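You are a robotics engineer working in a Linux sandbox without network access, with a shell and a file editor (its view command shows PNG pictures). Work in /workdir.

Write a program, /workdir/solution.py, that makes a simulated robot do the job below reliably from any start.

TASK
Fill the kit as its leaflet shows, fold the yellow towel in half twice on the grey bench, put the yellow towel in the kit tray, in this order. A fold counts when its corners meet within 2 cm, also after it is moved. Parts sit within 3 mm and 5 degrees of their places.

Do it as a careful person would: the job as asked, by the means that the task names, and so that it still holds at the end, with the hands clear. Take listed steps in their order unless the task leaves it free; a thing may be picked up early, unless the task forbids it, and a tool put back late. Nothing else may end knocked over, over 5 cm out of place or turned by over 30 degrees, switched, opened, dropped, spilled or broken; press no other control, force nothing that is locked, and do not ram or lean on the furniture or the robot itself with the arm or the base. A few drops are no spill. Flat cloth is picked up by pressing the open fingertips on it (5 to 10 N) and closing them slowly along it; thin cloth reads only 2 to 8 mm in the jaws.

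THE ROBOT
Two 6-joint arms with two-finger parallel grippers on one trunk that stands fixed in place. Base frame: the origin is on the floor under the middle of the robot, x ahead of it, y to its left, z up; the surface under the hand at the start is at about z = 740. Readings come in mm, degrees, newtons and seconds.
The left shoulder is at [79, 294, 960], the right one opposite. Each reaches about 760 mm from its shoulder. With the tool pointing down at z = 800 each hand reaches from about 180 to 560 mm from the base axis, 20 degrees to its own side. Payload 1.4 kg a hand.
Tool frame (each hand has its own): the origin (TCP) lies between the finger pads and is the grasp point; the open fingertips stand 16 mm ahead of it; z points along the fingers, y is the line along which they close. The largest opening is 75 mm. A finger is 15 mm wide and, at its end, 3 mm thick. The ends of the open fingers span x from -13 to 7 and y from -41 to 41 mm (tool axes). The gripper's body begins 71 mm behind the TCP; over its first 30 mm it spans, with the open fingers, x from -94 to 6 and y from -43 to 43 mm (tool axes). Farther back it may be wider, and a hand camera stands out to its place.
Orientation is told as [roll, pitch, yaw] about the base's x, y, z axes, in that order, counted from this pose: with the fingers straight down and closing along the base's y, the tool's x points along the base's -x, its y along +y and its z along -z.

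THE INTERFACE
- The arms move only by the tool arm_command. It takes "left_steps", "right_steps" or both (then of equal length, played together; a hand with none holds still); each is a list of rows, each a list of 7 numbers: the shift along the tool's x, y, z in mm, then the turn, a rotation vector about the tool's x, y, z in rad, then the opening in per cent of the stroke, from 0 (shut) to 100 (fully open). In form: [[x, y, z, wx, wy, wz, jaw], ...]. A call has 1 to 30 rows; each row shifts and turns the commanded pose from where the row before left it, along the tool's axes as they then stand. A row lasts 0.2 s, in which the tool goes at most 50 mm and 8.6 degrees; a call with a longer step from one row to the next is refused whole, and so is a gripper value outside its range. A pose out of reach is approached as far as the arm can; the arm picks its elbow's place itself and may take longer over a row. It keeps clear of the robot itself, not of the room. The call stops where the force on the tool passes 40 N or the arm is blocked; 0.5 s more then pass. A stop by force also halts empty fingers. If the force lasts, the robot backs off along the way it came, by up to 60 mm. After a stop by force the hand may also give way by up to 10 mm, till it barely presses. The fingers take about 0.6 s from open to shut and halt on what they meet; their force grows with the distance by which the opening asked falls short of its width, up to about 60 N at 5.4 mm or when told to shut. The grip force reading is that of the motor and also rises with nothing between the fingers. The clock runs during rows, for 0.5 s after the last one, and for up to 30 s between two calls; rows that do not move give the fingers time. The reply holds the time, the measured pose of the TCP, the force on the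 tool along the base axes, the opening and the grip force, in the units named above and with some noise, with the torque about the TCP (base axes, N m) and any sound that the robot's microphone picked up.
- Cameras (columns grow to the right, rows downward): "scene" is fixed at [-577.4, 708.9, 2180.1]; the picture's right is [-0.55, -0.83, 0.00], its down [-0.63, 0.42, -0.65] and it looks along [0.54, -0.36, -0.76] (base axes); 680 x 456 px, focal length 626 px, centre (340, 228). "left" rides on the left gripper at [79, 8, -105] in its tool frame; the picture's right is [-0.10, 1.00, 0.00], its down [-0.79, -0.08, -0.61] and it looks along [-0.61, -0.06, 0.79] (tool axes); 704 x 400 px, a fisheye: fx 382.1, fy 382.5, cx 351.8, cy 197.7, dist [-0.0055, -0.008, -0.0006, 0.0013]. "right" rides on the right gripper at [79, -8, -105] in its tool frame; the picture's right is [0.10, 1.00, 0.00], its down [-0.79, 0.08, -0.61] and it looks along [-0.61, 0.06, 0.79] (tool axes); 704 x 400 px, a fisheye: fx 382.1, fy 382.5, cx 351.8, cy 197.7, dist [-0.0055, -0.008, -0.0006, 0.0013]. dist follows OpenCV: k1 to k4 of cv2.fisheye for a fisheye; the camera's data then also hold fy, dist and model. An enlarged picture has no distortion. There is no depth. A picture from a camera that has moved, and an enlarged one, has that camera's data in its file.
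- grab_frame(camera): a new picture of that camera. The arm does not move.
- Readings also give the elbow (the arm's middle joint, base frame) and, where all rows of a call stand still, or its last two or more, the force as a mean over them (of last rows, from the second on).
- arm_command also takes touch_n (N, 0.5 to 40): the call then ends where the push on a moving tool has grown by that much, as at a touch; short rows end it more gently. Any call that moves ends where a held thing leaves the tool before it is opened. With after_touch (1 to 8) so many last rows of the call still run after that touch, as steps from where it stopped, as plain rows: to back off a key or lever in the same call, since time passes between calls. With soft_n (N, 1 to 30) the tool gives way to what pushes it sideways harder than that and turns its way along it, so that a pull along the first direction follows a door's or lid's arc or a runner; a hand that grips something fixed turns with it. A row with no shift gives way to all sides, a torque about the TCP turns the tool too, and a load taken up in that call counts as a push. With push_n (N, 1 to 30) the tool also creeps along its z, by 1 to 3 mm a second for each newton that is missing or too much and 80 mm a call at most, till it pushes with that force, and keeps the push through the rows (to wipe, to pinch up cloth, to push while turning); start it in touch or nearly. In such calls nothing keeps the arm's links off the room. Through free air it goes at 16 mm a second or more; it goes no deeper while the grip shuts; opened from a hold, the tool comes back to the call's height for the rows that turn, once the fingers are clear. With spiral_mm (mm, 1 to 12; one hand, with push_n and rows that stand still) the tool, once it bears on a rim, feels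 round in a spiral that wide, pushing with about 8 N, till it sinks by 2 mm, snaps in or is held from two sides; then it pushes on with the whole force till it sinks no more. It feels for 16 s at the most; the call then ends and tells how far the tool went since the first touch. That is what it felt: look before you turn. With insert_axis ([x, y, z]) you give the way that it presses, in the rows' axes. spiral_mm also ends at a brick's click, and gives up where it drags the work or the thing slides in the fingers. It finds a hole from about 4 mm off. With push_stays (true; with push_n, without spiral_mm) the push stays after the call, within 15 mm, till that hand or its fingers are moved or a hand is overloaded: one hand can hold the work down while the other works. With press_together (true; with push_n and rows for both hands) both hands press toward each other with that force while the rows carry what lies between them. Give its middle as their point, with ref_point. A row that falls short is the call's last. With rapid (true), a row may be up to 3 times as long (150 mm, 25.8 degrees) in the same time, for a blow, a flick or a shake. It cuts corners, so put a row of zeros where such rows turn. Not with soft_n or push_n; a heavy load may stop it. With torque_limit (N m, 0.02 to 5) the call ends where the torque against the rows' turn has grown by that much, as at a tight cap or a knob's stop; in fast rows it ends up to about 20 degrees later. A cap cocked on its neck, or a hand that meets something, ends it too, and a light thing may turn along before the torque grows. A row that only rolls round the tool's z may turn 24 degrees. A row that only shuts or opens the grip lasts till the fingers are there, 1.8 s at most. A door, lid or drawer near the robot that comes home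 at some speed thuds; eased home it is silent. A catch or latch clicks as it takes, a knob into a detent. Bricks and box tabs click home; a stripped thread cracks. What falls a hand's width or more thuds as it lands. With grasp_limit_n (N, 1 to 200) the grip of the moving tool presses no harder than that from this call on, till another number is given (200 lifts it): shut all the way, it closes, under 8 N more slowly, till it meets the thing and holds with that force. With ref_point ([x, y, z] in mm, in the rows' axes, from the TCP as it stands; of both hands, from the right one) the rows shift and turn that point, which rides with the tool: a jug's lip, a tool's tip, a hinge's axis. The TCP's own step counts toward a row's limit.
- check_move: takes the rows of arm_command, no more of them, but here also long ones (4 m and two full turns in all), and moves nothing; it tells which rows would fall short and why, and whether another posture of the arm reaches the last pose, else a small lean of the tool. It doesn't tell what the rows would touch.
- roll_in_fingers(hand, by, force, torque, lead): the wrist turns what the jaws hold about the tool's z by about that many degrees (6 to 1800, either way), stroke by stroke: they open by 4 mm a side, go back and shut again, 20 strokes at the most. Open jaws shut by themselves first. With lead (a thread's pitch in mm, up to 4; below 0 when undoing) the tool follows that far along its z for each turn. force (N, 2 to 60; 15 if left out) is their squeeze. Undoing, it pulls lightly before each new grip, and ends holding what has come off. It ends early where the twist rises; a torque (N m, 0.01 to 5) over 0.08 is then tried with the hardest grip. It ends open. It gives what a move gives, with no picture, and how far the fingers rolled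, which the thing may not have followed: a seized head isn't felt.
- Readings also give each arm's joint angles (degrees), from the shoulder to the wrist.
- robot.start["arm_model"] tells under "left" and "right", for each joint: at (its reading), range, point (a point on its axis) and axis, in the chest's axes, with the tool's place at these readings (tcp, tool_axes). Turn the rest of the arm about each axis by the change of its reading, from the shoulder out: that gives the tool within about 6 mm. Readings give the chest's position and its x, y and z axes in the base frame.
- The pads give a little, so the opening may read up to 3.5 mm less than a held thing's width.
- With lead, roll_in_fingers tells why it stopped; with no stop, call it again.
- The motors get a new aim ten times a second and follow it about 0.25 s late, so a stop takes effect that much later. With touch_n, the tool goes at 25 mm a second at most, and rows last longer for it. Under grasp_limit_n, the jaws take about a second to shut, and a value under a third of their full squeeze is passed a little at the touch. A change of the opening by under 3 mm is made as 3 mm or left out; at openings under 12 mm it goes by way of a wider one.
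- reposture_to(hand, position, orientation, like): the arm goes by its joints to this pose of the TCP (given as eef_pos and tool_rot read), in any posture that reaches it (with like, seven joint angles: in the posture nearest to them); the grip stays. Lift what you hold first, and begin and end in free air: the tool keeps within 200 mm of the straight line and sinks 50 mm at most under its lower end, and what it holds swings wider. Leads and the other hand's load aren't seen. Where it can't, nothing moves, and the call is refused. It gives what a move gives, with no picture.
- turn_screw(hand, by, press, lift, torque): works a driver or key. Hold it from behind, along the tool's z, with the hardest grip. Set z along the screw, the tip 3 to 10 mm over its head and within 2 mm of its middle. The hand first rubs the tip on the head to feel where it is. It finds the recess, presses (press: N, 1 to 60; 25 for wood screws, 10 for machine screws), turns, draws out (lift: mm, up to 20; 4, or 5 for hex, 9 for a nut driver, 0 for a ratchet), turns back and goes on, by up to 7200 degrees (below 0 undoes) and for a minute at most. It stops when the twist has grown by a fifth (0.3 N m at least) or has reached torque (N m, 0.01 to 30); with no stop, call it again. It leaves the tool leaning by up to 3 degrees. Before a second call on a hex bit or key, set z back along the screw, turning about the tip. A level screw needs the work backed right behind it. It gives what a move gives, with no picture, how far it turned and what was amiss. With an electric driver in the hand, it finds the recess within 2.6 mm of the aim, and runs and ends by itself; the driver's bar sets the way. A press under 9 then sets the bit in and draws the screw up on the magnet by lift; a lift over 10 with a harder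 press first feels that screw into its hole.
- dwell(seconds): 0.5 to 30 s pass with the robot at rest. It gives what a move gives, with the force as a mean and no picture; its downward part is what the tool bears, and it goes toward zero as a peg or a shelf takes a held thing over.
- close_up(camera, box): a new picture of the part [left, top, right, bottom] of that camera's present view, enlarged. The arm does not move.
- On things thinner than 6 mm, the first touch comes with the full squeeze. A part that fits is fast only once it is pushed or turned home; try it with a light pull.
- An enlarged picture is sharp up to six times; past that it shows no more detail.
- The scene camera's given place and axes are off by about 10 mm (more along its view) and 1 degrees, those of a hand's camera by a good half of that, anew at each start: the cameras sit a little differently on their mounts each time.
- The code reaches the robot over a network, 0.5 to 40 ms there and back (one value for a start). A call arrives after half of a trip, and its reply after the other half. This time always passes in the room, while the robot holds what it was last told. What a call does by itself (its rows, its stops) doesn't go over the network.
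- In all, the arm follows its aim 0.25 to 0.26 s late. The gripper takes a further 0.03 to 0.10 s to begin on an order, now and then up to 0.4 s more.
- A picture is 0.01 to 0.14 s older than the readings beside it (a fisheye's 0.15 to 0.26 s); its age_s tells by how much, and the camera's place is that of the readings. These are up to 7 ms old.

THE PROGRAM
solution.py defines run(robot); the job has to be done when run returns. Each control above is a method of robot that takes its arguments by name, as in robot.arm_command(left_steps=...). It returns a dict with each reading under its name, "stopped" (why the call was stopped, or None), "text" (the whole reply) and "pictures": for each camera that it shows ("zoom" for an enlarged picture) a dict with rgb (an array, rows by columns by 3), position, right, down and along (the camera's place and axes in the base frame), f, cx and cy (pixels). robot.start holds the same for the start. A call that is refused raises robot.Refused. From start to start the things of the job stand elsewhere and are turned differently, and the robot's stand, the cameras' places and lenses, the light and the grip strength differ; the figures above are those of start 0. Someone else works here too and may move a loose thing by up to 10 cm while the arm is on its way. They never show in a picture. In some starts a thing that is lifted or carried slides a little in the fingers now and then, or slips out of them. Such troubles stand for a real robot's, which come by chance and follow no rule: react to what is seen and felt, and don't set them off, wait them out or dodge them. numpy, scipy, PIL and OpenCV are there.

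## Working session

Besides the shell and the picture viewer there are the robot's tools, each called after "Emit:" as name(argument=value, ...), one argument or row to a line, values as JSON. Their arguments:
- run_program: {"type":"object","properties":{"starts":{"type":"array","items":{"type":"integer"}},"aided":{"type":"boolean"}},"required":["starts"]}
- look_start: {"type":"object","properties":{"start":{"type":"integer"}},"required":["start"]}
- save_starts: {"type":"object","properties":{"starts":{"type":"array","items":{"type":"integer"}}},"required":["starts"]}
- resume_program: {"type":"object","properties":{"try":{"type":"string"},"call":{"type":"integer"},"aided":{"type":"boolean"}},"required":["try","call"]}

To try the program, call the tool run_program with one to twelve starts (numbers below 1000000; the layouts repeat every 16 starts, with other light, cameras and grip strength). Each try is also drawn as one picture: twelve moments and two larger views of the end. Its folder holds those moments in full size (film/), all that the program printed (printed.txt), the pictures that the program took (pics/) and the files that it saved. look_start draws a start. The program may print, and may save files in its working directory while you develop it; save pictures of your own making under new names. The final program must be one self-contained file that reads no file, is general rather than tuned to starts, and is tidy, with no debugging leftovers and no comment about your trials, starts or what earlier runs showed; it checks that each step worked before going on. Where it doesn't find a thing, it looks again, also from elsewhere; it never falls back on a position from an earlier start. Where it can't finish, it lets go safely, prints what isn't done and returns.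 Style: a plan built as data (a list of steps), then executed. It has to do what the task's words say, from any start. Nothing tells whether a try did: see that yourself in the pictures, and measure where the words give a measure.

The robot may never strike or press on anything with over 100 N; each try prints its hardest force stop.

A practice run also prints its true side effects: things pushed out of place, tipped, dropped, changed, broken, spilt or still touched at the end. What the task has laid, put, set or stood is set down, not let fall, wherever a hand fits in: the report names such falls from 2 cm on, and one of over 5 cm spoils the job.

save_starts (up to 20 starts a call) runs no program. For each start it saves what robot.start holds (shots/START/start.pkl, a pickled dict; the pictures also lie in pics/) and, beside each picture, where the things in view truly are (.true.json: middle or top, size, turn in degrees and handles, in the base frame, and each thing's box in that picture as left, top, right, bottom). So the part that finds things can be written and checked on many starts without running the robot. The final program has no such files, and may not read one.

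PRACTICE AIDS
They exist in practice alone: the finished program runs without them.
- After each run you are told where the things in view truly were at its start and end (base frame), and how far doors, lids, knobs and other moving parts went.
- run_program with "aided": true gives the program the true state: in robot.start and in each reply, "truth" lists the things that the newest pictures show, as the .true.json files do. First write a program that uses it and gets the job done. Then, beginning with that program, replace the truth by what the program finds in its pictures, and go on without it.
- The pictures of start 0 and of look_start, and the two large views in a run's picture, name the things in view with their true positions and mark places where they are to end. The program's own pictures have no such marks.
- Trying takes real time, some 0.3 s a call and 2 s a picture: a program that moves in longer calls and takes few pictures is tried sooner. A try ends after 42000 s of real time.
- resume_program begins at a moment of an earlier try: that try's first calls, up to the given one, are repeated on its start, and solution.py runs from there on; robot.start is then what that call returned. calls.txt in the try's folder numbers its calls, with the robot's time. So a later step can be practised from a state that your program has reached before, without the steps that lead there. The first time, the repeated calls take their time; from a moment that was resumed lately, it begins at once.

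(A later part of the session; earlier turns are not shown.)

```bash
cd /workdir && cat src/i_fold.py src/j_plan.py; cat go.sh mk.sh lg.sh; cat dev/dbg.py
```

```text
# ---------------------------------------------------------------- folding the towel

def folding_place(work, aside=0.0):
    """The middle of the stretch of bench that both hands reach best.

    With `aside` = 1, it lies as far left as suits the left hand at its far side and the right at its near side.
    """
    x, y = (work.left.shoulder + work.right.shoulder)[:2] / 2
    middle = max(BENCH[0, 0] + 40, x + 205) + TOWEL_SIDE / 2
    return np.array([middle, max(y + aside * 0.42 * (middle - x), 50)])


def slide_tray(work, goal):
    """Take the tray by its side wall and slide it to this pose."""
    arm, wall = work.right, np.array([-15, TRAY_WALL / 2 - TRAY_HALF[1], 11])
    work.park(work.left)
    for _ in range(4):
        refind_tray(work, arm)
        distance, angle = gap(work.tray, goal)
        if distance < 12 and angle < 5:
            return
        leans = np.arange(-20, 45, 4)
        grips = tip_pose(wall, hand_axes(0, leans))
        room = np.min([hand_room(work, arm, tray @ grips, 30) for tray in (work.tray, goal)], 0)
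        grip = grips[np.argmax(np.minimum(room, 1) - 0.01 * abs(leans))]
        arm.jaw = 30
        work.swing(arm, shifted(work.tray @ grip, 35 * UP))
        work.move({arm: [work.tray @ grip]}, step=10)
        work.set_jaws({arm: 0}, grasp_limit_n=40)
        if arm.width > TRAY_WALL / 3:
            work.move({arm: [goal @ grip]}, step=12, rest=1)
            work.settle({arm: goal @ grip}, 4)
            work.bear_down([arm], 0)
            work.tray = levelled(arm.tool @ inverse(grip))
        work.set_jaws({arm: 30})
        work.move({arm: [shifted(arm.tool, 50 * UP)]}, step=15)
    raise Failure("the tray would not slide")


def make_room(work):
    """Slide the tray to the right, out of the way of the towel."""
    y = np.clip(folding_place(work)[1] - 400, BENCH[0, 1] + TRAY_HALF[1] + 25, 0)
    slide_tray(work, pose([0, y, 0]))


def trail_out(work):
    """Lift the towel by one corner, or failing that anywhere, and trail it out across the bench."""
    shape = work.towel
    corners = sorted(shape.corners(), key=lambda corner: corner.doubt + work.random.uniform())
    spots = [(corner.tip + 16 * toward(corner.inward), corner.inward) for corner in corners]
    spots += [(0.7 * point + 0.3 * shape.points.mean(0), 90) for point in shape.points[::30]]
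    tools = next(filter(None, (plan_pinch(work, [place], axis, 40) for place, axis in spots)), None)
    if tools is None:
        raise Failure("the towel cannot be reached")
    log('trail', [(a.hand, t[:2, 3]) for a, t in tools.items()])
    pinch(work, tools, 50)
    hanger = Hanger(work, tools, 90)
    hanger.go([at_height(hanger.frame, 180)])
    hanger.lay(pose(raised(folding_place(work) + [-40, -110]), yawed(90)), 1.3 * TOWEL_SIDE)


def hang_out(work, tools):
    """Lift the towel by two spots of its rim, stretch it and lay it down toward the robot."""
    middle = folding_place(work, 0.4)
    pinch(work, tools, 50)
    hanger = Hanger(work, tools, 0)
    hanger.go([at_height(hanger.frame, 120), pose(raised(middle + [40, 0], TOWEL_SIDE + 30))])
    if hanger.loaded:
        hanger.tighten()
    end = pose(raised(middle + [15 - TOWEL_SIDE / 2, 0]))
    hanger.lay(end, TOWEL_SIDE - 25, work.leaflet_room(end[:3, 3]) / np.cos(np.radians(LEAFLET_LEAN)) - 15)


def edge_grips(work):
    """Pinches at the two corners of the outline that most likely span one of the towel's edges, or None."""
    shape, pairs = work.towel, []
    if shape.area < 0.36 * TOWEL_SIDE ** 2 and length(np.ptp(shape.points, axis=0)) < 400:
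        return None
    for first, second in itertools.permutations(shape.corners(), 2):
        span, along = length(second.tip - first.tip), unit(second.tip - first.tip)
        bulge = -((shape.points - first.tip) @ left_of(along)).min()
        doubt = (min(first.doubt, 3) + min(second.doubt, 3) + abs(span - TOWEL_SIDE + 8) / 22 + bulge / 30
                 + work.random.uniform(0, 0.4))
        if span > 0.7 * TOWEL_SIDE and doubt < 8:
            places = np.array([first.tip + 24 * along, second.tip - 24 * along]) + 14 * left_of(along)
            pairs.append((doubt, places, heading(along) + 90))
    for doubt, places, axis in sorted(pairs, key=lambda pair: pair[0]):
        tools = plan_pinch(work, places, axis, 30)
        log('pair', doubt, places.ravel(), tools is not None)
        if tools:
            return tools
    return None


def middle_grips(work):
    """Pinches at both ends of the flat towel's middle line, or None."""
    corners = np.array([corner.apex for corner in work.towel.quadrangle()])
    near, far = corners[[0, 3]].mean(0), corners[[1, 2]].mean(0)
    along = unit(far - near)
    return plan_pinch(work, [near + 32 * along, far - 32 * along], heading(along) + 90)


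def is_flat(shape):
    _, size, stray = shape.rectangle()
    return size.min() > 0.93 * TOWEL_SIDE and stray < 16 and all(corner.doubt < 1.5 for corner in shape.quadrangle())


def spread_towel(work):
    """Lift the towel and lay it out again till it lies flat, within reach of both hands."""
    for _ in range(8):
        see_towel(work)
        if is_flat(work.towel) and middle_grips(work):
            work.towel_size = work.towel.rectangle()[1]
            return
        tools = edge_grips(work)
        if tools:
            hang_out(work, tools)
        else:
            trail_out(work)
        mark(work)
    raise Failure("the towel does not lie flat yet")


def fold_once(work):
    """Lift the towel by its middle line, so that its halves hang together, and lay it down doubled."""
    tools, half = middle_grips(work), work.towel_size[1] / 2
    log('fold', [(a.hand, t[:2, 3], round(heading(-t[:3, 0])), round(np.degrees(np.arccos(-t[2, 2])))) for a, t in tools.items()])
    pinch(work, tools, 56)
    hanger = Hanger(work, tools, 90)
    hanger.widen(6)
    hanger.go([at_height(hanger.frame, half + 15)], 18)
    hanger.lay(pose(raised(folding_place(work, 0.5) + [0, -50]), yawed(90)), half - 16)


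def fold_again(work):
    """Lift the doubled towel by one end, trail its other end onto the bench, and lay the first on it."""
    size, depth = work.towel.rectangle()[1], 46
    hanger, hang = take_near_end(work, depth), size[0] - depth
    end = pose([work.right.shoulder[0] + 435, folding_place(work)[1], 0], yawed(180))
    hanger.go([hanger.frame @ pose([-60, 0, 150]), end @ pose([-70, 0, hang + 28])], rest=5)
    say(work, 'hung')
    stations = (-62, hang + 11), (60, hang - 27), (100, hang - 52), (160, hang - 132), (110, 98)
    hanger.go([end @ pose([x, 0, z]) for x, z in stations], 20, 2)
    say(work, stations[-1])
    top = apply(hanger.frame, list(itertools.product((-22, 40), np.linspace(-100, 100, 7), (-30, 28))))
    end = lying_end(work, end, size[1], top)
    hanger.put_down(end @ pose([4, -3, 0]), depth)
    work.expect_towel(end, [-30, -110], [200, 110])


def check_fold(work, parts):
    """See that the towel's outline is what is left of it when its sides are cut into so many parts."""
    see_towel(work, 2.0 * max(parts))
    _, size, stray = work.towel.rectangle()
    excess = size - work.towel_size / parts
    if excess.min() < -14 or excess.max() > 14 or stray > 12:
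        raise Failure("the towel's corners do not meet")


def stow_towel(work):
    """Take the folded towel by its creased side and draw it over the tray's wall into the bay."""
    frame, size, _ = work.towel.rectangle()
    hanger = scoop(work, frame @ twist([0, -size[1] / 2, 0, 0, 0, 90]))
    end = work.tray @ pose(BAY_MIDDLE + [0, 38 - size[1] / 2, 0], yawed(90))
    stations = (205, 70, 0), (120, 82, 10), (68, 90, 15), (30, 75, 20), (0, 16, 38)
    hanger.go([hanger.frame @ pose([-30, 0, 45])] + [end @ twist([x, 0, z, 0, tilt, 0]) for x, z, tilt in stations], 15, 1)
    say(work, 'in')
    work_jaws(work, hanger.hands, [14, 24, 34, 42, 42], end[:3, 0])
    hanger.go([end @ twist([-22, 0, 80, 0, 40, 0])], 10)
    work.expect_towel(work.tray, [-70, -120], [170, 180])


def check_tray(work):
    """See that the towel lies inside the tray's bay, still folded."""
    see_towel(work, TRAY_FLOOR + 5, convex=True)
    _, size, stray = work.towel.rectangle()
    if abs(apply(inverse(work.tray), raised(work.towel.points)) - BAY_MIDDLE).max() > TRAY_HALF[1]:
        raise Failure("the towel is not inside the bay")
    if abs(size - work.towel_size / 2).max() > 18 or stray > 18:
        raise Failure("the towel has come unfolded")


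def fetch_tray(work):
    """Slide the tray back to where it was found."""
    if gap(work.tray, np.eye(4))[0] > 12:
        slide_tray(work, np.eye(4))


# ---------------------------------------------------------------- the plan

def let_go(work):
    """Lower whatever the hands hold, release it and rise clear."""
    for arm in work.arms:
        arm.forget_command()
    laden = [arm for arm in work.arms if arm.jaw == 0 and has_cloth(arm)]
    if laden:
        lowered = {arm: [at_height(arm.tool, min(arm.tool[2, 3], GRIP_HEIGHT - PAD_AHEAD))] for arm in laden}
        work.move(lowered, step=10, touch_n=12)
        work.set_jaws({arm: arm.width + JAW_SPARE for arm in laden})
    low = [arm for arm in work.arms if arm.tool[2, 3] < 80]
    if low:
        work.move({arm: [drawn_back(arm.tool), at_height(drawn_back(arm.tool), 110)] for arm in low}, step=12)


def clear_hands(work):
    for arm in work.arms:
        work.park(arm)


@dataclass(frozen=True)
class Step:
    """One step of the plan. When it fails, the work is taken up again `back` steps before it."""

    task: str
    action: Callable
    arguments: tuple = ()
    back: int = 0
    tries: int = 2


JOB = [
    Step("find the kit tray", find_tray),
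    Step("calibrate the left arm", calibrate_arm, ("left",)),
    Step("calibrate the right arm", calibrate_arm, ("right",)),
    Step("find the leaflet", find_leaflet),
    Step("read the leaflet", read_leaflet, back=1),
    Step("find the kit's parts", find_parts),
    Step("put the ink jars in their pockets", fill_pockets, ("jar",), back=1, tries=3),
    Step("put the stamps in their pockets", fill_pockets, ("stamp",), back=2, tries=3),
    Step("check the kit", check_kit, back=3, tries=3),
    Step("slide the tray aside", make_room),
    Step("spread the towel", spread_towel, tries=8),
    Step("fold the towel once", fold_once, back=1, tries=5),
    Step("check the first fold", check_fold, ((1, 2),), back=2, tries=6),
    Step("fold the towel again", fold_again, back=1, tries=5),
    Step("check the second fold", check_fold, ((2, 2),), back=4, tries=6),
    Step("put the towel in the tray", stow_towel, back=1, tries=6),
    Step("check the towel in the tray", check_tray, back=6, tries=4),
]
TIDYING = [
    Step("slide the tray back", fetch_tray),
    Step("take the hands clear", clear_hands),
]


def execute(work, plan):
    """Work through the plan; returns the steps that are left undone."""
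    position, failures = 0, Counter()
    while position < len(plan):
        step = plan[position]
        try:
            step.action(work, *step.arguments)
            position += 1
        except (Failure, work.robot.Refused) as trouble:
            print(f"Trouble in the step '{step.task}': {trouble}.")
            let_go(work)
            failures[step] += 1
            if failures[step] == step.tries:
                break
            position -= step.back
    return plan[position:]


def run(robot):
    work = Workplace(robot)
    undone = execute(work, JOB) + execute(work, TIDYING)
    print("Not done: " + "; ".join(step.task for step in undone) if undone else "The job is done.")
#!/bin/bash
cd /workdir; printf '@guarded\ndef run(robot):steps(robot,%s)\n' "$1" > dev/m4.py; ./mk.sh dev/m4.py
#!/bin/bash
cd /workdir; cat src/[a-y]_*.py dev/dbg.py "$@" > solution.py; python3 -m py_compile solution.py; cat src/[a-y]_*.py > dev/sol.py; cat >> dev/sol.py <<'F'

import pickle
np.set_printoptions(precision=1,suppress=True,linewidth=200)
VIEWS=[{}]
def log(*a):print(*a)
def views(run):
    L=pickle.load(open(f'/workdir/runs/{run}/views.pkl','rb'))
    for l in L:
        v=View.__new__(View);v.__dict__.update(l['view']);v.clear=v.clear.astype(np.float32);l['view']=v
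    return L
def TT(truth):
    t=truth['kit tray'];return inverse(pose([*t['centre'][:2],740],yawed(t['yaw']+90)))
def _mk(c,d):o=c.__new__(c);o.__dict__.update(d);return o
def _work(d):
    w=_mk(Workplace,d);w.left,w.right=w.arms=[_mk(Arm,{**a,'lens':_mk(View,a['lens'])}) for a in d['arms']];w.orders=[_mk(Part,o) for o in d['orders']]
    w.parts={w.orders[i]:_mk(Part,p) for i,p in d['parts'].items()};w.filled={w.orders[i] for i in d['filled']};w.towel=d['towel'] and _mk(Shape,d['towel']);return w
def cp(run,n):return _work(pickle.load(open(f'/workdir/runs/{run}/cp{n}.pkl','rb'))['w'])
def say(*a):pass
F
#!/bin/bash
cd /workdir; for r in $(ls runs | tail -${1:-1}); do [ ${1:-1} -gt 1 ] && echo "== $r"; grep -v -E " hold |seated|plan seats| take |refind|'jar'| down 1 |CP next [1-9] ${2:+|$2}" runs/$r/out.txt | sed 's/\.\([] ,]\)/\1/g; s/ ,/,/g' | cut -c1-${3:-190}; done

import pickle, time
np.set_printoptions(precision=1,suppress=True,linewidth=200)
_T0=time.time()
def log(*a):
    import re
    t=' '.join(map(str,a));t=re.sub(r'np\.\w+|array|, dtype=\w+|[()]','',t);t=re.sub(r'(\.\d\d)\d+',r'\1',t);t=re.sub(r' +',' ',t).replace('[ ','[').replace(' ]',']')
    with open('out.txt','a') as f:print(f'{getattr(Rig,"n",0)}:',t,file=f)
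_call=Rig.call;Rig.n=0;SETTLE=[];Rig.truth={};VIEWS=[]
def _dcall(self,control,**k):
    r=_call(self,control,**k);Rig.n+=1;self.last=r
    for t in r.get('truth') or []:
        if 'centre' in t:Rig.truth[t['name']]=t
    if r.get('stopped') and 'touch' not in str(r['stopped']):log('STOP',r['stopped'])
    if 'out of reach' in r.get('text',''):log('REACH',[l[:11]+l[56:190] for l in r['text'].split('\n') if 'out of reach' in l])
    return r
Rig.call=_dcall
_look=Rig.look
def _dlook(self,arm,at=None):
    v=_look(self,arm,at);d=dict(v.__dict__);d['clear']=(v.clear>0);VIEWS.append(dict(view=d,n=Rig.n,hand=arm.hand,tool=arm.tool,width=arm.width,truth=dict(Rig.truth),T0=getattr(Rig,'T0',None),tag=getattr(self,'tag','')));return v
Rig.look=_dlook
def save_state(w,f='state.pkl'):
    pickle.dump(dict(arms=[(a.rough_stand,a.errors) for a in w.arms],truth=Rig.truth,extra={k:v for k,v in w.__dict__.items() if k in('tray','leaflet','bench')}),open(f,'wb'))
def save_views():pickle.dump(VIEWS,open('views.pkl','wb'))
def load_state(w,S):
    for a,(r,e) in zip(w.arms,S['arms']):a.rough_stand=r;a.set_errors(e);a.calibrated=True
    w.__dict__.update(S['extra']);Rig.truth.update(S['truth'])
def TT():
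    t=Rig.truth['kit tray'];return inverse(pose([*t['centre'][:2],740],yawed(t['yaw']+90)))
import traceback
def guarded(f):
    def run(robot):
        try:f(robot)
        except Failure as e:log('FAILURE',e)
        except Exception:open('out.txt','a').write(traceback.format_exc()[-900:])
        finally:save_views();log('real time',round(time.time()-_T0))
    return run

import os,hashlib
def startup(robot):
    w=Workplace(robot);key=hashlib.md5(robot.start['pictures']['scene']['rgb'][::40,::40].tobytes()[:0]+repr((robot.start['pictures']['scene']['position'],robot.start['left_eef_pos'])).encode()).hexdigest()[:8];f=f'/workdir/dev/cal/{key}.pkl'
    if os.path.exists(f):
        load_state(w,pickle.load(open(f,'rb')));w.set_jaws({a:0 for a in w.arms});w.park(w.left)
    else:
        find_tray(w)
        for h in HANDS:calibrate_arm(w,h)
        save_state(w,f)
    return w
def C():return apply(Rig.T0,Rig.truth['yellow towel']['own_corners']).round().astype(int) if 'yellow towel' in Rig.truth else np.zeros(0)
def CC():
    c=C()
    if not len(c):return ''
    if np.ptp(c[:,:2],axis=0).max()<60:
        c=c[np.argsort(c[:,2],kind='stable')];return f'{c[0].tolist()} {(c[1:]-c[0]).tolist()} SPREAD {length(c[:,None]-c).max():.0f}'.replace(', ',',')
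    return str(c.tolist()).replace(', ',',')
def say(w,t,extra=None):log(t,*[(a.width,round(apply(a.tool,[0,0,16])[2])) for a in w.arms],CC() if extra is None else [e.round() for e in extra.values()])
def show(w):
    s=w.towel;f,size,stray=s.rectangle();q=s.quadrangle();p=np.array([c.apex for c in q])
    log('shape',round(s.area/320**2,2),f[:2,3].round(),round(heading(f[:3,0])),size.round(),round(stray),*([length(p-np.roll(p,-1,0)).round(),[f'{c.angle:.0f}/{c.bluntness:.0f}' for c in q]] if stray<30 else []),CC())
def mark(w):checkpoint(w,Rig.k,'mark')
def _key(r):return '/workdir/dev/cp/%.1f_%.0f_%.0f.pkl'%(r['clock'],*[np.round(sum(r[h+'_eef_pos'])/5) for h in HANDS])
def checkpoint(w,k,name):
    r=w.call('dwell',seconds=.5);rb=w.robot;w.robot=None
    import io,sys
    S=dict(w=_plain(w),n=Rig.n,k=k,truth=Rig.truth,T0=getattr(Rig,'T0',None),pos=r['left_eef_pos']+r['right_eef_pos']);pickle.dump(S,open(_key(r),'wb'));pickle.dump(S,open(f'cp{Rig.n}.pkl','wb'));w.robot=rb;log('CP next',k,name,'t',r['clock'],round(time.time()-_T0))
def _plain(w):
    d=dict(w.__dict__);d.pop('last',0);d.pop('left');d.pop('right');d['arms']=[{**a.__dict__,'lens':a.lens.__dict__} for a in w.arms]
    d['orders']=[o.__dict__ for o in w.orders];d['parts']={w.orders.index(o):p.__dict__ for o,p in w.parts.items()};d['filled']=[w.orders.index(o) for o in w.filled];d['towel']=w.towel and w.towel.__dict__;return d
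def _mk(c,d):o=c.__new__(c);o.__dict__.update(d);return o
def _work(d):
    w=_mk(Workplace,d);w.left,w.right=w.arms=[_mk(Arm,{**a,'lens':_mk(View,a['lens'])}) for a in d['arms']];w.orders=[_mk(Part,o) for o in d['orders']]
    w.parts={w.orders[i]:_mk(Part,p) for i,p in d['parts'].items()};w.filled={w.orders[i] for i in d['filled']};w.towel=d['towel'] and _mk(Shape,d['towel']);return w
def restore(robot):
    import glob
    r=robot.start
    if r['clock']==0:
        Rig.truth.update({t['name']:t for t in r.get('truth') or [] if 'centre' in t})
        w=startup(robot)
        if Rig.truth:Rig.T0=TT()
        return w,0
    L=[pickle.load(open(f,'rb')) for f in glob.glob('/workdir/dev/cp/*.pkl') if abs(float(f.split('/')[-1].split('_')[0])-r['clock'])<.35]
    S=min(L,key=lambda S:length(np.subtract(S['pos'],r['left_eef_pos']+r['right_eef_pos'])));w=_work(S['w']);w.robot=robot;Rig.n=S['n'];Rig.truth.update(S['truth']);Rig.T0=S['T0'];return w,S['k']
def steps(robot,first=None,last=99,fails=99):
    w,k=restore(robot);k=max(k,3) if first is None else first;L=JOB+TIDYING;F=Counter()
    w.__dict__.setdefault('towel_area',raised(grid([-170,170],[150,550],30)).reshape(-1,3));w.__dict__.setdefault('towel_size',np.array([320,335]))
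    while k<min(len(L),last):
        s=L[k];Rig.k=k
        try:s.action(w,*s.arguments);k+=1
        except (Failure,robot.Refused) as e:
            log('FAIL',s.task,e);let_go(w);F[s]+=1;k-=s.back
            if F[s]==s.tries or sum(F.values())>=fails:last=0
        checkpoint(w,k,s.action.__name__)
    return w
```

```bash
cd /workdir && cat src/b_tray.py src/c_cell.py
```

```text
# ---------------------------------------------------------------- the tray

TRAY_HALF = np.array([166.0, 114.0])
TRAY_RIM, TRAY_FLOOR, TRAY_WALL = 26.0, 5.0, 6.0
FOAM_TOP, FOAM_END = 17.0, -58.0
FOAM_MIDDLE, FOAM_HALF = np.array([-109.0, 0.0, FOAM_TOP]), np.array([51.0, 108.0])
BAY_MIDDLE = np.array([54.0, 0.0, TRAY_FLOOR])
PART_HEIGHT = 40.0
HALF_WIDTH = {"jar": 17.0, "stamp": 14.0}
POCKET_PLAY = 1.0
POCKETS = ([("jar", np.array([-85.0, y])) for y in (64, 0, -64)]
           + [("stamp", np.array([-136.0, y])) for y in (78, 26, -26, -78)])


def section(kind, count=20):
    """Points round a jar's or a stamp's section of half width 1, with their outward normals."""
    if kind == "jar":
        points = toward(np.arange(count) * 360 / count)
        return points, points
    normals = np.repeat(toward(np.arange(4) * 90), count // 4, 0)
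    return normals + np.tile(np.linspace(-0.75, 0.75, count // 4), 4)[:, None] * left_of(normals), normals


def straight_edge(first, last, z, bright_side):
    count = int(length(np.subtract(last, first)) / 6)
    return np.c_[raised(np.linspace(first, last, count), z), np.tile(raised(bright_side), (count, 1))]


def tray_edges(eye, taken):
    """The tray's edges that `eye` sees past the parts in the pockets `taken`.

    Each row holds a point and the direction of the edge's brighter side.
    """
    (x, y), (inner_x, inner_y) = TRAY_HALF, TRAY_HALF - TRAY_WALL
    lines = [([-inner_x, 4 - inner_y], [-inner_x, inner_y - 4], [-1, 0]),
             ([FOAM_END, 4 - inner_y], [FOAM_END, inner_y - 4], [1, 0])]
    if inner_x - eye[0] > eye[2] / 4:
        lines.append(([inner_x, 6 - inner_y], [inner_x, inner_y - 6], [1, 0]))
    for side in (-1, 1):
        lines += [([4 - x, side * y], [x - 4, side * y], [0, -side]),
                  ([side * x, 4 - y], [side * x, y - 4], [-side, 0]),
                  ([4 - inner_x, side * inner_y], [FOAM_END - 4, side * inner_y], [0, side])]
        if inner_y - side * eye[1] > eye[2] / 4:
            lines.append(([FOAM_END + 15, side * inner_y], [inner_x - 8, side * inner_y], [0, side]))
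    edges = [straight_edge(first, last, TRAY_RIM, bright) for first, last, bright in lines]
    for kind, middle in POCKETS:
        half = HALF_WIDTH[kind] + POCKET_PLAY
        shape, normals = section(kind)
        points = middle + half * shape
        for z, other in ((FOAM_TOP, TRAY_FLOOR), (TRAY_FLOOR, FOAM_TOP)):
            slope = (eye[:2] - points) / (eye[2] - z)
            past = np.linalg.norm(points + slope * (other - z) - middle, 2 if kind == "jar" else np.inf, axis=1)
            rim = points + slope * (TRAY_RIM - z)
            seen = (past < half - 0.3) & (abs(rim - FOAM_MIDDLE[:2]) < FOAM_HALF - 2).all(1)
            edges.append(np.c_[raised(points, z), raised(-normals)][seen])
    edges = np.vstack(edges)
    for middle, z in itertools.product(taken, np.linspace(FOAM_TOP, TRAY_FLOOR + PART_HEIGHT, 3)):
        sight = eye - edges[:, :3]
        edges = edges[length(edges[:, :2] + sight[:, :2] * (z - edges[:, 2:3]) / sight[:, 2:] - middle) > 22]
    return edges


def edge_normals(view, frame, edges):
    """Pixels of the edge points and the direction across each edge in the picture."""
    points, sides = edges[:, :3], edges[:, 3:6]
    along = edges[:, 6:9] if edges.shape[1] > 6 else np.cross(sides, UP)
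    pixels, ahead, aside = (view.project(apply(frame, points + 0.5 * step)) for step in (0, along, sides))
    across = unit(left_of(ahead - pixels))
    return pixels, across * np.sign(np.sum(across * (aside - pixels), 1))[:, None]


def seek_edges(image, clear, pixels, across, reach):
    """Offset of the strongest rise near each pixel (of the strongest change, in a colour image)."""
    offsets = np.arange(-reach - 1, reach + 1.01, 0.5)
    places = pixels[:, None] + offsets[:, None] * across[:, None]
    values = sample(image, places)
    rise, offsets = values[:, 2:] - values[:, :-2], offsets[1:-1]
    rise = length(rise) if rise.ndim == 3 else rise
    peak = np.argmax((rise * np.exp(-0.5 * (offsets / reach) ** 2))[:, 1:-1], 1) + 1
    strength = rise[np.arange(len(peak)), peak]
    weights = np.clip(rise - 0.4 * strength[:, None], 0, None) * (abs(offsets - offsets[peak, None]) < 2.1)
    visible = sample(clear, places).min(1) > 0.99
    return weights @ offsets / (weights.sum(1) + 1e-9), visible & (strength > 5), visible


def fit_edges(view, image, frame, model, reaches, freedom, close=0.8):
    """Move `frame` till the model's edges lie on those of the image.

    `freedom` tells how far each shift and turn of the frame may be expected to go. Returns the
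    frame, the number of edge points that fit within `close` pixels and their share of those in view.
    """
    guess, change = frame, np.zeros(6)
    stiffness = np.diag(0.1 / np.maximum(freedom, 1e-4) ** 2)
    for reach in reaches:
        edges = model(apply(inverse(frame), view.eye))
        pixels, across = edge_normals(view, frame, edges)
        offsets, found, visible = seek_edges(image, view.clear, pixels, across, reach)
        if found.sum() < 12:
            return guess, 0, 0.0
        points, across, aims = edges[found, :3], across[found], (pixels + across * offsets[:, None])[found]
        for _ in range(3):
            trials = [guess @ twist(change + step) for step in np.vstack([np.zeros(6), 0.01 * np.eye(6)])]
            misses = np.sum((aims - view.project(apply_each(np.array(trials), points))) * across, -1)
            slopes, miss = (misses[0] - misses[1:]) / 0.01, misses[0]
            weighted = slopes / (1 + (4 * miss / reach) ** 2)
            change += np.linalg.solve(weighted @ slopes.T + stiffness, weighted @ miss - stiffness @ change)
        frame = guess @ twist(change)
    fitting = int(np.sum(abs(miss) < close))
    return frame, fitting, fitting / visible.sum()


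def brightness(rgb):
    return cv2.GaussianBlur(rgb[..., :2].mean(-1).astype(np.float32), (0, 0), 0.7)


def track_tray(view, guess, reaches, taken=(), freedom=(30, 30, 30, 6, 6, 6)):
    """The tray's pose in this picture, or None if it isn't near the guess."""
    frame, fitting, share = fit_edges(view, brightness(view.rgb), guess, lambda eye: tray_edges(eye, taken),
                                      reaches, freedom)
    view.dbg = (fitting, round(share, 2))
    return frame if fitting > 90 and share > 0.62 or fitting > 45 and share > 0.85 else None


def tray_template(yaw, step, taken):
    """The dark foam with its pale rim and pockets, from above."""
    points = grid([-140, -140], [140, 140], step) @ yawed(yaw)[:2, :2] + FOAM_MIDDLE[:2]
    off = abs(points - FOAM_MIDDLE[:2]) - FOAM_HALF
    inside, pale = off.max(-1) < TRAY_WALL, off.max(-1) > 0
    for kind, middle in POCKETS:
        pale |= length(points - middle) < HALF_WIDTH[kind]
    for middle in taken:
        inside &= length(points - middle) > 22
    template = inside * (pale - pale[inside].mean())
    return template.astype(np.float32), inside.astype(np.float32)


def search_tray(view, taken=(), step=5.0):
    """The tray's pose from anywhere in this picture, or None."""
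    points = raised(grid(view.eye[:2] - 550, view.eye[:2] + 550, step), FOAM_TOP)
    colours, seen = view.colours(points)
    if not seen.any():
        return None
    plan = brightness(np.where(seen[..., None], colours, np.median(colours[seen])))
    matches = []
    for yaw in range(0, 360, 6):
        template, inside = tray_template(yaw, step, taken)
        mean, square = (cv2.filter2D(plan ** power, -1, inside / inside.sum()) for power in (1, 2))
        score = cv2.filter2D(plan, -1, template) / np.sqrt(np.maximum(square - mean ** 2, 0) + 200)
        best = np.unravel_index(np.argmax(score), score.shape)
        matches.append((score[best], pose(points[best], yawed(yaw)) @ pose(-FOAM_MIDDLE)))
    matches.sort(key=lambda match: -match[0])
    for (_, guess), first in itertools.product(matches[:5], (8, 16)):
        frame = track_tray(view, guess, (first, first, 8, 6, 4, 3, 2, 2), taken)
        if frame is not None:
            return frame
    return None


# ---------------------------------------------------------------- the workplace

BENCH = np.array([[-200.0, -440.0], [420.0, 800.0]])
LEAFLET_LEAN, LEAFLET_HEIGHT = 30.0, 275.0


class Workplace(Rig):
    """The robot together with what it knows of the bench."""

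    def __init__(self, robot):
        super().__init__(robot)
        self.tray = np.eye(4)
        self.leaflet = None
        self.orders = []
        self.parts = {}
        self.filled = set()
        self.towel = None
        self.towel_size = None
        self.towel_area = raised(grid([-170, 170], [150, 550], 30)).reshape(-1, 3)
        self.random = np.random.default_rng(0)

    @property
    def taken(self):
        return [order.place for order in self.filled]

    def expect_towel(self, frame, low, high):
        self.towel_area = apply(frame, raised(grid(low, high, 30))).reshape(-1, 3)

    def leaflet_room(self, points):
        """Distance of points from the leaflet; till it is found, from all the space behind the tray."""
        if self.leaflet is None:
            return TRAY_HALF[0] + 0.25 * points[..., 2] - points[..., 0]
        foot, half_width = self.leaflet
        x, y, z = np.moveaxis(apply(inverse(foot), points), -1, 0)
        lean = np.radians(LEAFLET_LEAN)
        return outside(z * np.sin(lean) - x * np.cos(lean), abs(y) - half_width, z - LEAFLET_HEIGHT)

    def tray_room(self, points):
        x, y, z = np.moveaxis(apply(inverse(self.tray), points), -1, 0)
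        beyond = outside(abs(x) - TRAY_HALF[0], abs(y) - TRAY_HALF[1])
        walls = np.minimum(abs(beyond + TRAY_WALL / 2), abs(x - FOAM_END - TRAY_WALL / 2)) - TRAY_WALL / 2
        return np.min([outside(beyond, z - TRAY_FLOOR), outside(beyond, x - FOAM_END, z - FOAM_TOP),
                       outside(np.maximum(beyond, walls), z - TRAY_RIM)], 0)

    def drawn_in(self, arm, bearing, z=200.0):
        return pose(raised(arm.shoulder[:2] + 300 * toward(bearing), z), hand_axes(bearing))

    def route(self, arm, goal, floor):
        """A way to the pose through free air above `floor`, with the hand drawn in if need be."""
        first, last = (at_height(tool, max(tool[2, 3], floor)) for tool in (arm.tool, goal))
        bearings = [arm.bearing(tool[:3, 3]) for tool in (first, last)]
        near, far = (self.drawn_in(arm, bearing, floor + 20) for bearing in bearings)
        high = [self.drawn_in(arm, bearing) for bearing in bearings]
        routes, other = [], self.other(arm)
        for detour in ([], [near], [far], high[:1], high[1:], high):
            path = arm.joint_path([first, *detour, last])
            path[:, 2, 3] = np.maximum(path[:, 2, 3], floor)
            room = np.min([self.leaflet_room(apply_each(path, arm.outline(arm.width))).min(1) - 45,
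                           arm.body_room(path) - 5, arms_apart((arm, path), (other, other.tool[None]))[:, 0] - 25], 0)
            routes.append((np.maximum(-room, 0).max() + 4 * len(routes), [first, *path, goal]))
        return min(routes, key=lambda route: route[0])[1]

    def swing(self, arm, goal, floor=110.0):
        """Go to a pose through free air; returns whether the hand got there."""
        for extra in (0, 0, 50):
            self.move({arm: self.route(arm, goal, floor + extra)}, rest=2)
            if gap(arm.tool, goal)[0] < 14:
                return True
            log('RESYNC', gap(arm.tool, goal))
            arm.forget_command()
        return False

    def reach(self, arm, goal, floor=110.0):
        if not self.swing(arm, goal, floor):
            raise Failure(f"the {arm.hand} hand did not get where it was sent")

    def parking(self, arm):
        return self.drawn_in(arm, heading(arm.stand[:3, 0]) + (65 if arm is self.left else -65), 220)

    def is_parked(self, arm):
        return gap(arm.tool, self.parking(arm))[0] < 40

    def park(self, arm):
        """Fold the arm away to its own side."""
        if not self.is_parked(arm):
            self.swing(arm, self.parking(arm))

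    def lookouts(self, arm, count=30000):
        """A random choice of tool poses in free air from which the camera can look round."""
        bearing = np.radians(self.random.uniform(-110, 110, count))
        reach, z = self.random.uniform(170, 620, count), self.random.uniform(110, 400, count)
        places = np.c_[arm.pivot[:2] + reach[:, None] * toward(np.degrees(bearing)), BENCH_HEIGHT + z]
        wrists = self.random.uniform([-65, -45, -110], [20, 45, 110], (count, 3))
        axes = turn(bearing[:, None] * UP) @ Rotation.from_euler("YXZ", wrists, degrees=True).as_matrix()
        tools = arm.stand @ pose(places, axes @ FINGERS_DOWN)
        tools = tools[arm.slack(tools) > 5]
        points = apply_each(tools, arm.outline(arm.width))
        free = (points[..., 2] > 90) & (self.leaflet_room(points) > 45)
        return tools[free.all(1) & (arm.body_room(tools) > 35)]

    @staticmethod
    def in_sight(arm, tools, points, border=12):
        """For each tool pose, which of the points its camera would have in plain view."""
        lens = arm.lens
        lens.frame, lens.clear = arm.mount, np.ones_like(lens.clear)
        for hull in gripper_hulls(arm.width):
            lens.hide(hull, border + 8)
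        pixels = lens.pixels(apply_each(inverse(tools @ arm.mount), points))
        inside = ((pixels > border) & (pixels < lens.size - border)).all(-1)
        columns, rows = np.moveaxis(np.clip(pixels, 0, lens.size - 1).astype(int), -1, 0)
        return inside & (lens.clear[rows, columns] > 0)

    def face(self, arm, points, border=20, within=400, normal=UP, steepness=0.7):
        """Take the camera to where it sees most of the points well; returns which it sees."""
        tools = self.lookouts(arm)
        sight = (tools @ arm.mount)[:, None, :3, 3] - points
        squareness = unit(sight) @ normal
        seen = self.in_sight(arm, tools, points, border) & (length(sight) < within) & (squareness > steepness)
        effort = length(arm.angles_for(tools) - arm.angles_for(arm.tool))
        best = np.argmax((seen * (1 + squareness)).mean(1) - 0.02 * effort)
        if seen[best].any():
            self.swing(arm, tools[best])
        return seen[best]

    def survey(self, arm, points, most, **wishes):
        """Pictures that between them show the points."""
        for _ in range(most):
            seen = self.face(arm, points, **wishes)
            if seen.any():
                yield self.look(arm)
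            if seen.all() or not seen.any():
                return
            points = points[~seen]


def find_tray(work):
    """Look round for the tray, and found the bench frame on it."""
    work.set_jaws({arm: 0 for arm in work.arms})
    work.park(work.left)
    arm = work.right
    for reach, bearing in itertools.product((260, 350), (30, -10, 55, -45)):
        place = raised(arm.shoulder[:2] + reach * toward(bearing), 230)
        work.move({arm: arm.joint_path([arm.tool, pose(place, hand_axes(bearing - 25))])}, rest=2)
        view = work.look(arm)
        tray = search_tray(view)
        if tray is not None:
            arm.calibrate([(view.read_frame, inverse(tray) @ view.frame)])
            work.left.rough_stand = arm.rough_stand
            work.left.set_errors(work.left.errors)
            return
    raise Failure("the kit tray is nowhere to be seen")


def foam_marks(work):
    return apply(work.tray, raised(grid([-160, -108], [-52, 108], 27), FOAM_TOP)).reshape(-1, 3)


def calibrate_arm(work, hand, wanted=10):
    """Learn the arm's errors by looking at the tray from many postures."""
    arm, other = work.arms if hand == "left" else work.arms[::-1]
    work.park(other)
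    marks = foam_marks(work)
    sightings, visited = [], [arm.angles_for(arm.tool)]
    for _ in range(3 * wanted):
        tools = work.lookouts(arm)
        sight = (tools @ arm.mount)[:, :3, 3] - marks.mean(0)
        tools = tools[(length(sight) < 400) & (unit(sight)[:, 2] > 0.7)]
        tools = tools[np.argsort(-work.in_sight(arm, tools, marks, 20).mean(1), kind="stable")[:60]]
        angles = arm.angles_for(tools)
        novelty = length((angles[:, None] - visited) * [2, 1, 1, 1, 1.5, 0.7]).min(1)
        visited.append(angles[np.argmax(novelty)])
        work.swing(arm, tools[np.argmax(novelty)])
        view = work.look(arm)
        tray = track_tray(view, work.tray, (14, 9, 6, 4, 3, 2, 2)) if sightings else None
        tray = search_tray(view) if tray is None else tray
        if tray is None:
            log('cal lost')
            continue
        sightings.append((view.read_frame, work.tray @ inverse(tray) @ view.frame))
        misfit = arm.calibrate(sightings)
        if misfit.max() > 4:
            log('cal pop', hand, len(sightings), misfit.round(1))
            sightings.pop(int(np.argmax(misfit)))
            arm.calibrate(sightings)
        if len(sightings) == wanted:
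            log('cal', hand, misfit.round(1))
            arm.calibrated = True
            return
    raise Failure(f"the {hand} arm could not be calibrated on the tray")


def refind_tray(work, arm):
    """Look where the tray stands now."""
    for shift in ([0, 0, 0], [0, -90, 0], [0, 90, 0], [90, 0, 0]):
        work.face(arm, foam_marks(work) + shift, border=50, within=450)
        view = work.look(arm)
        tray = track_tray(view, work.tray, (12, 8, 5, 3, 2, 2), work.taken)
        tray = search_tray(view, work.taken) if tray is None else tray
        if tray is not None:
            log('refind', tray[:3, 3], heading(tray[:3, 0]))
            work.tray = levelled(tray)
            return
    raise Failure("the kit tray was lost from sight")
```

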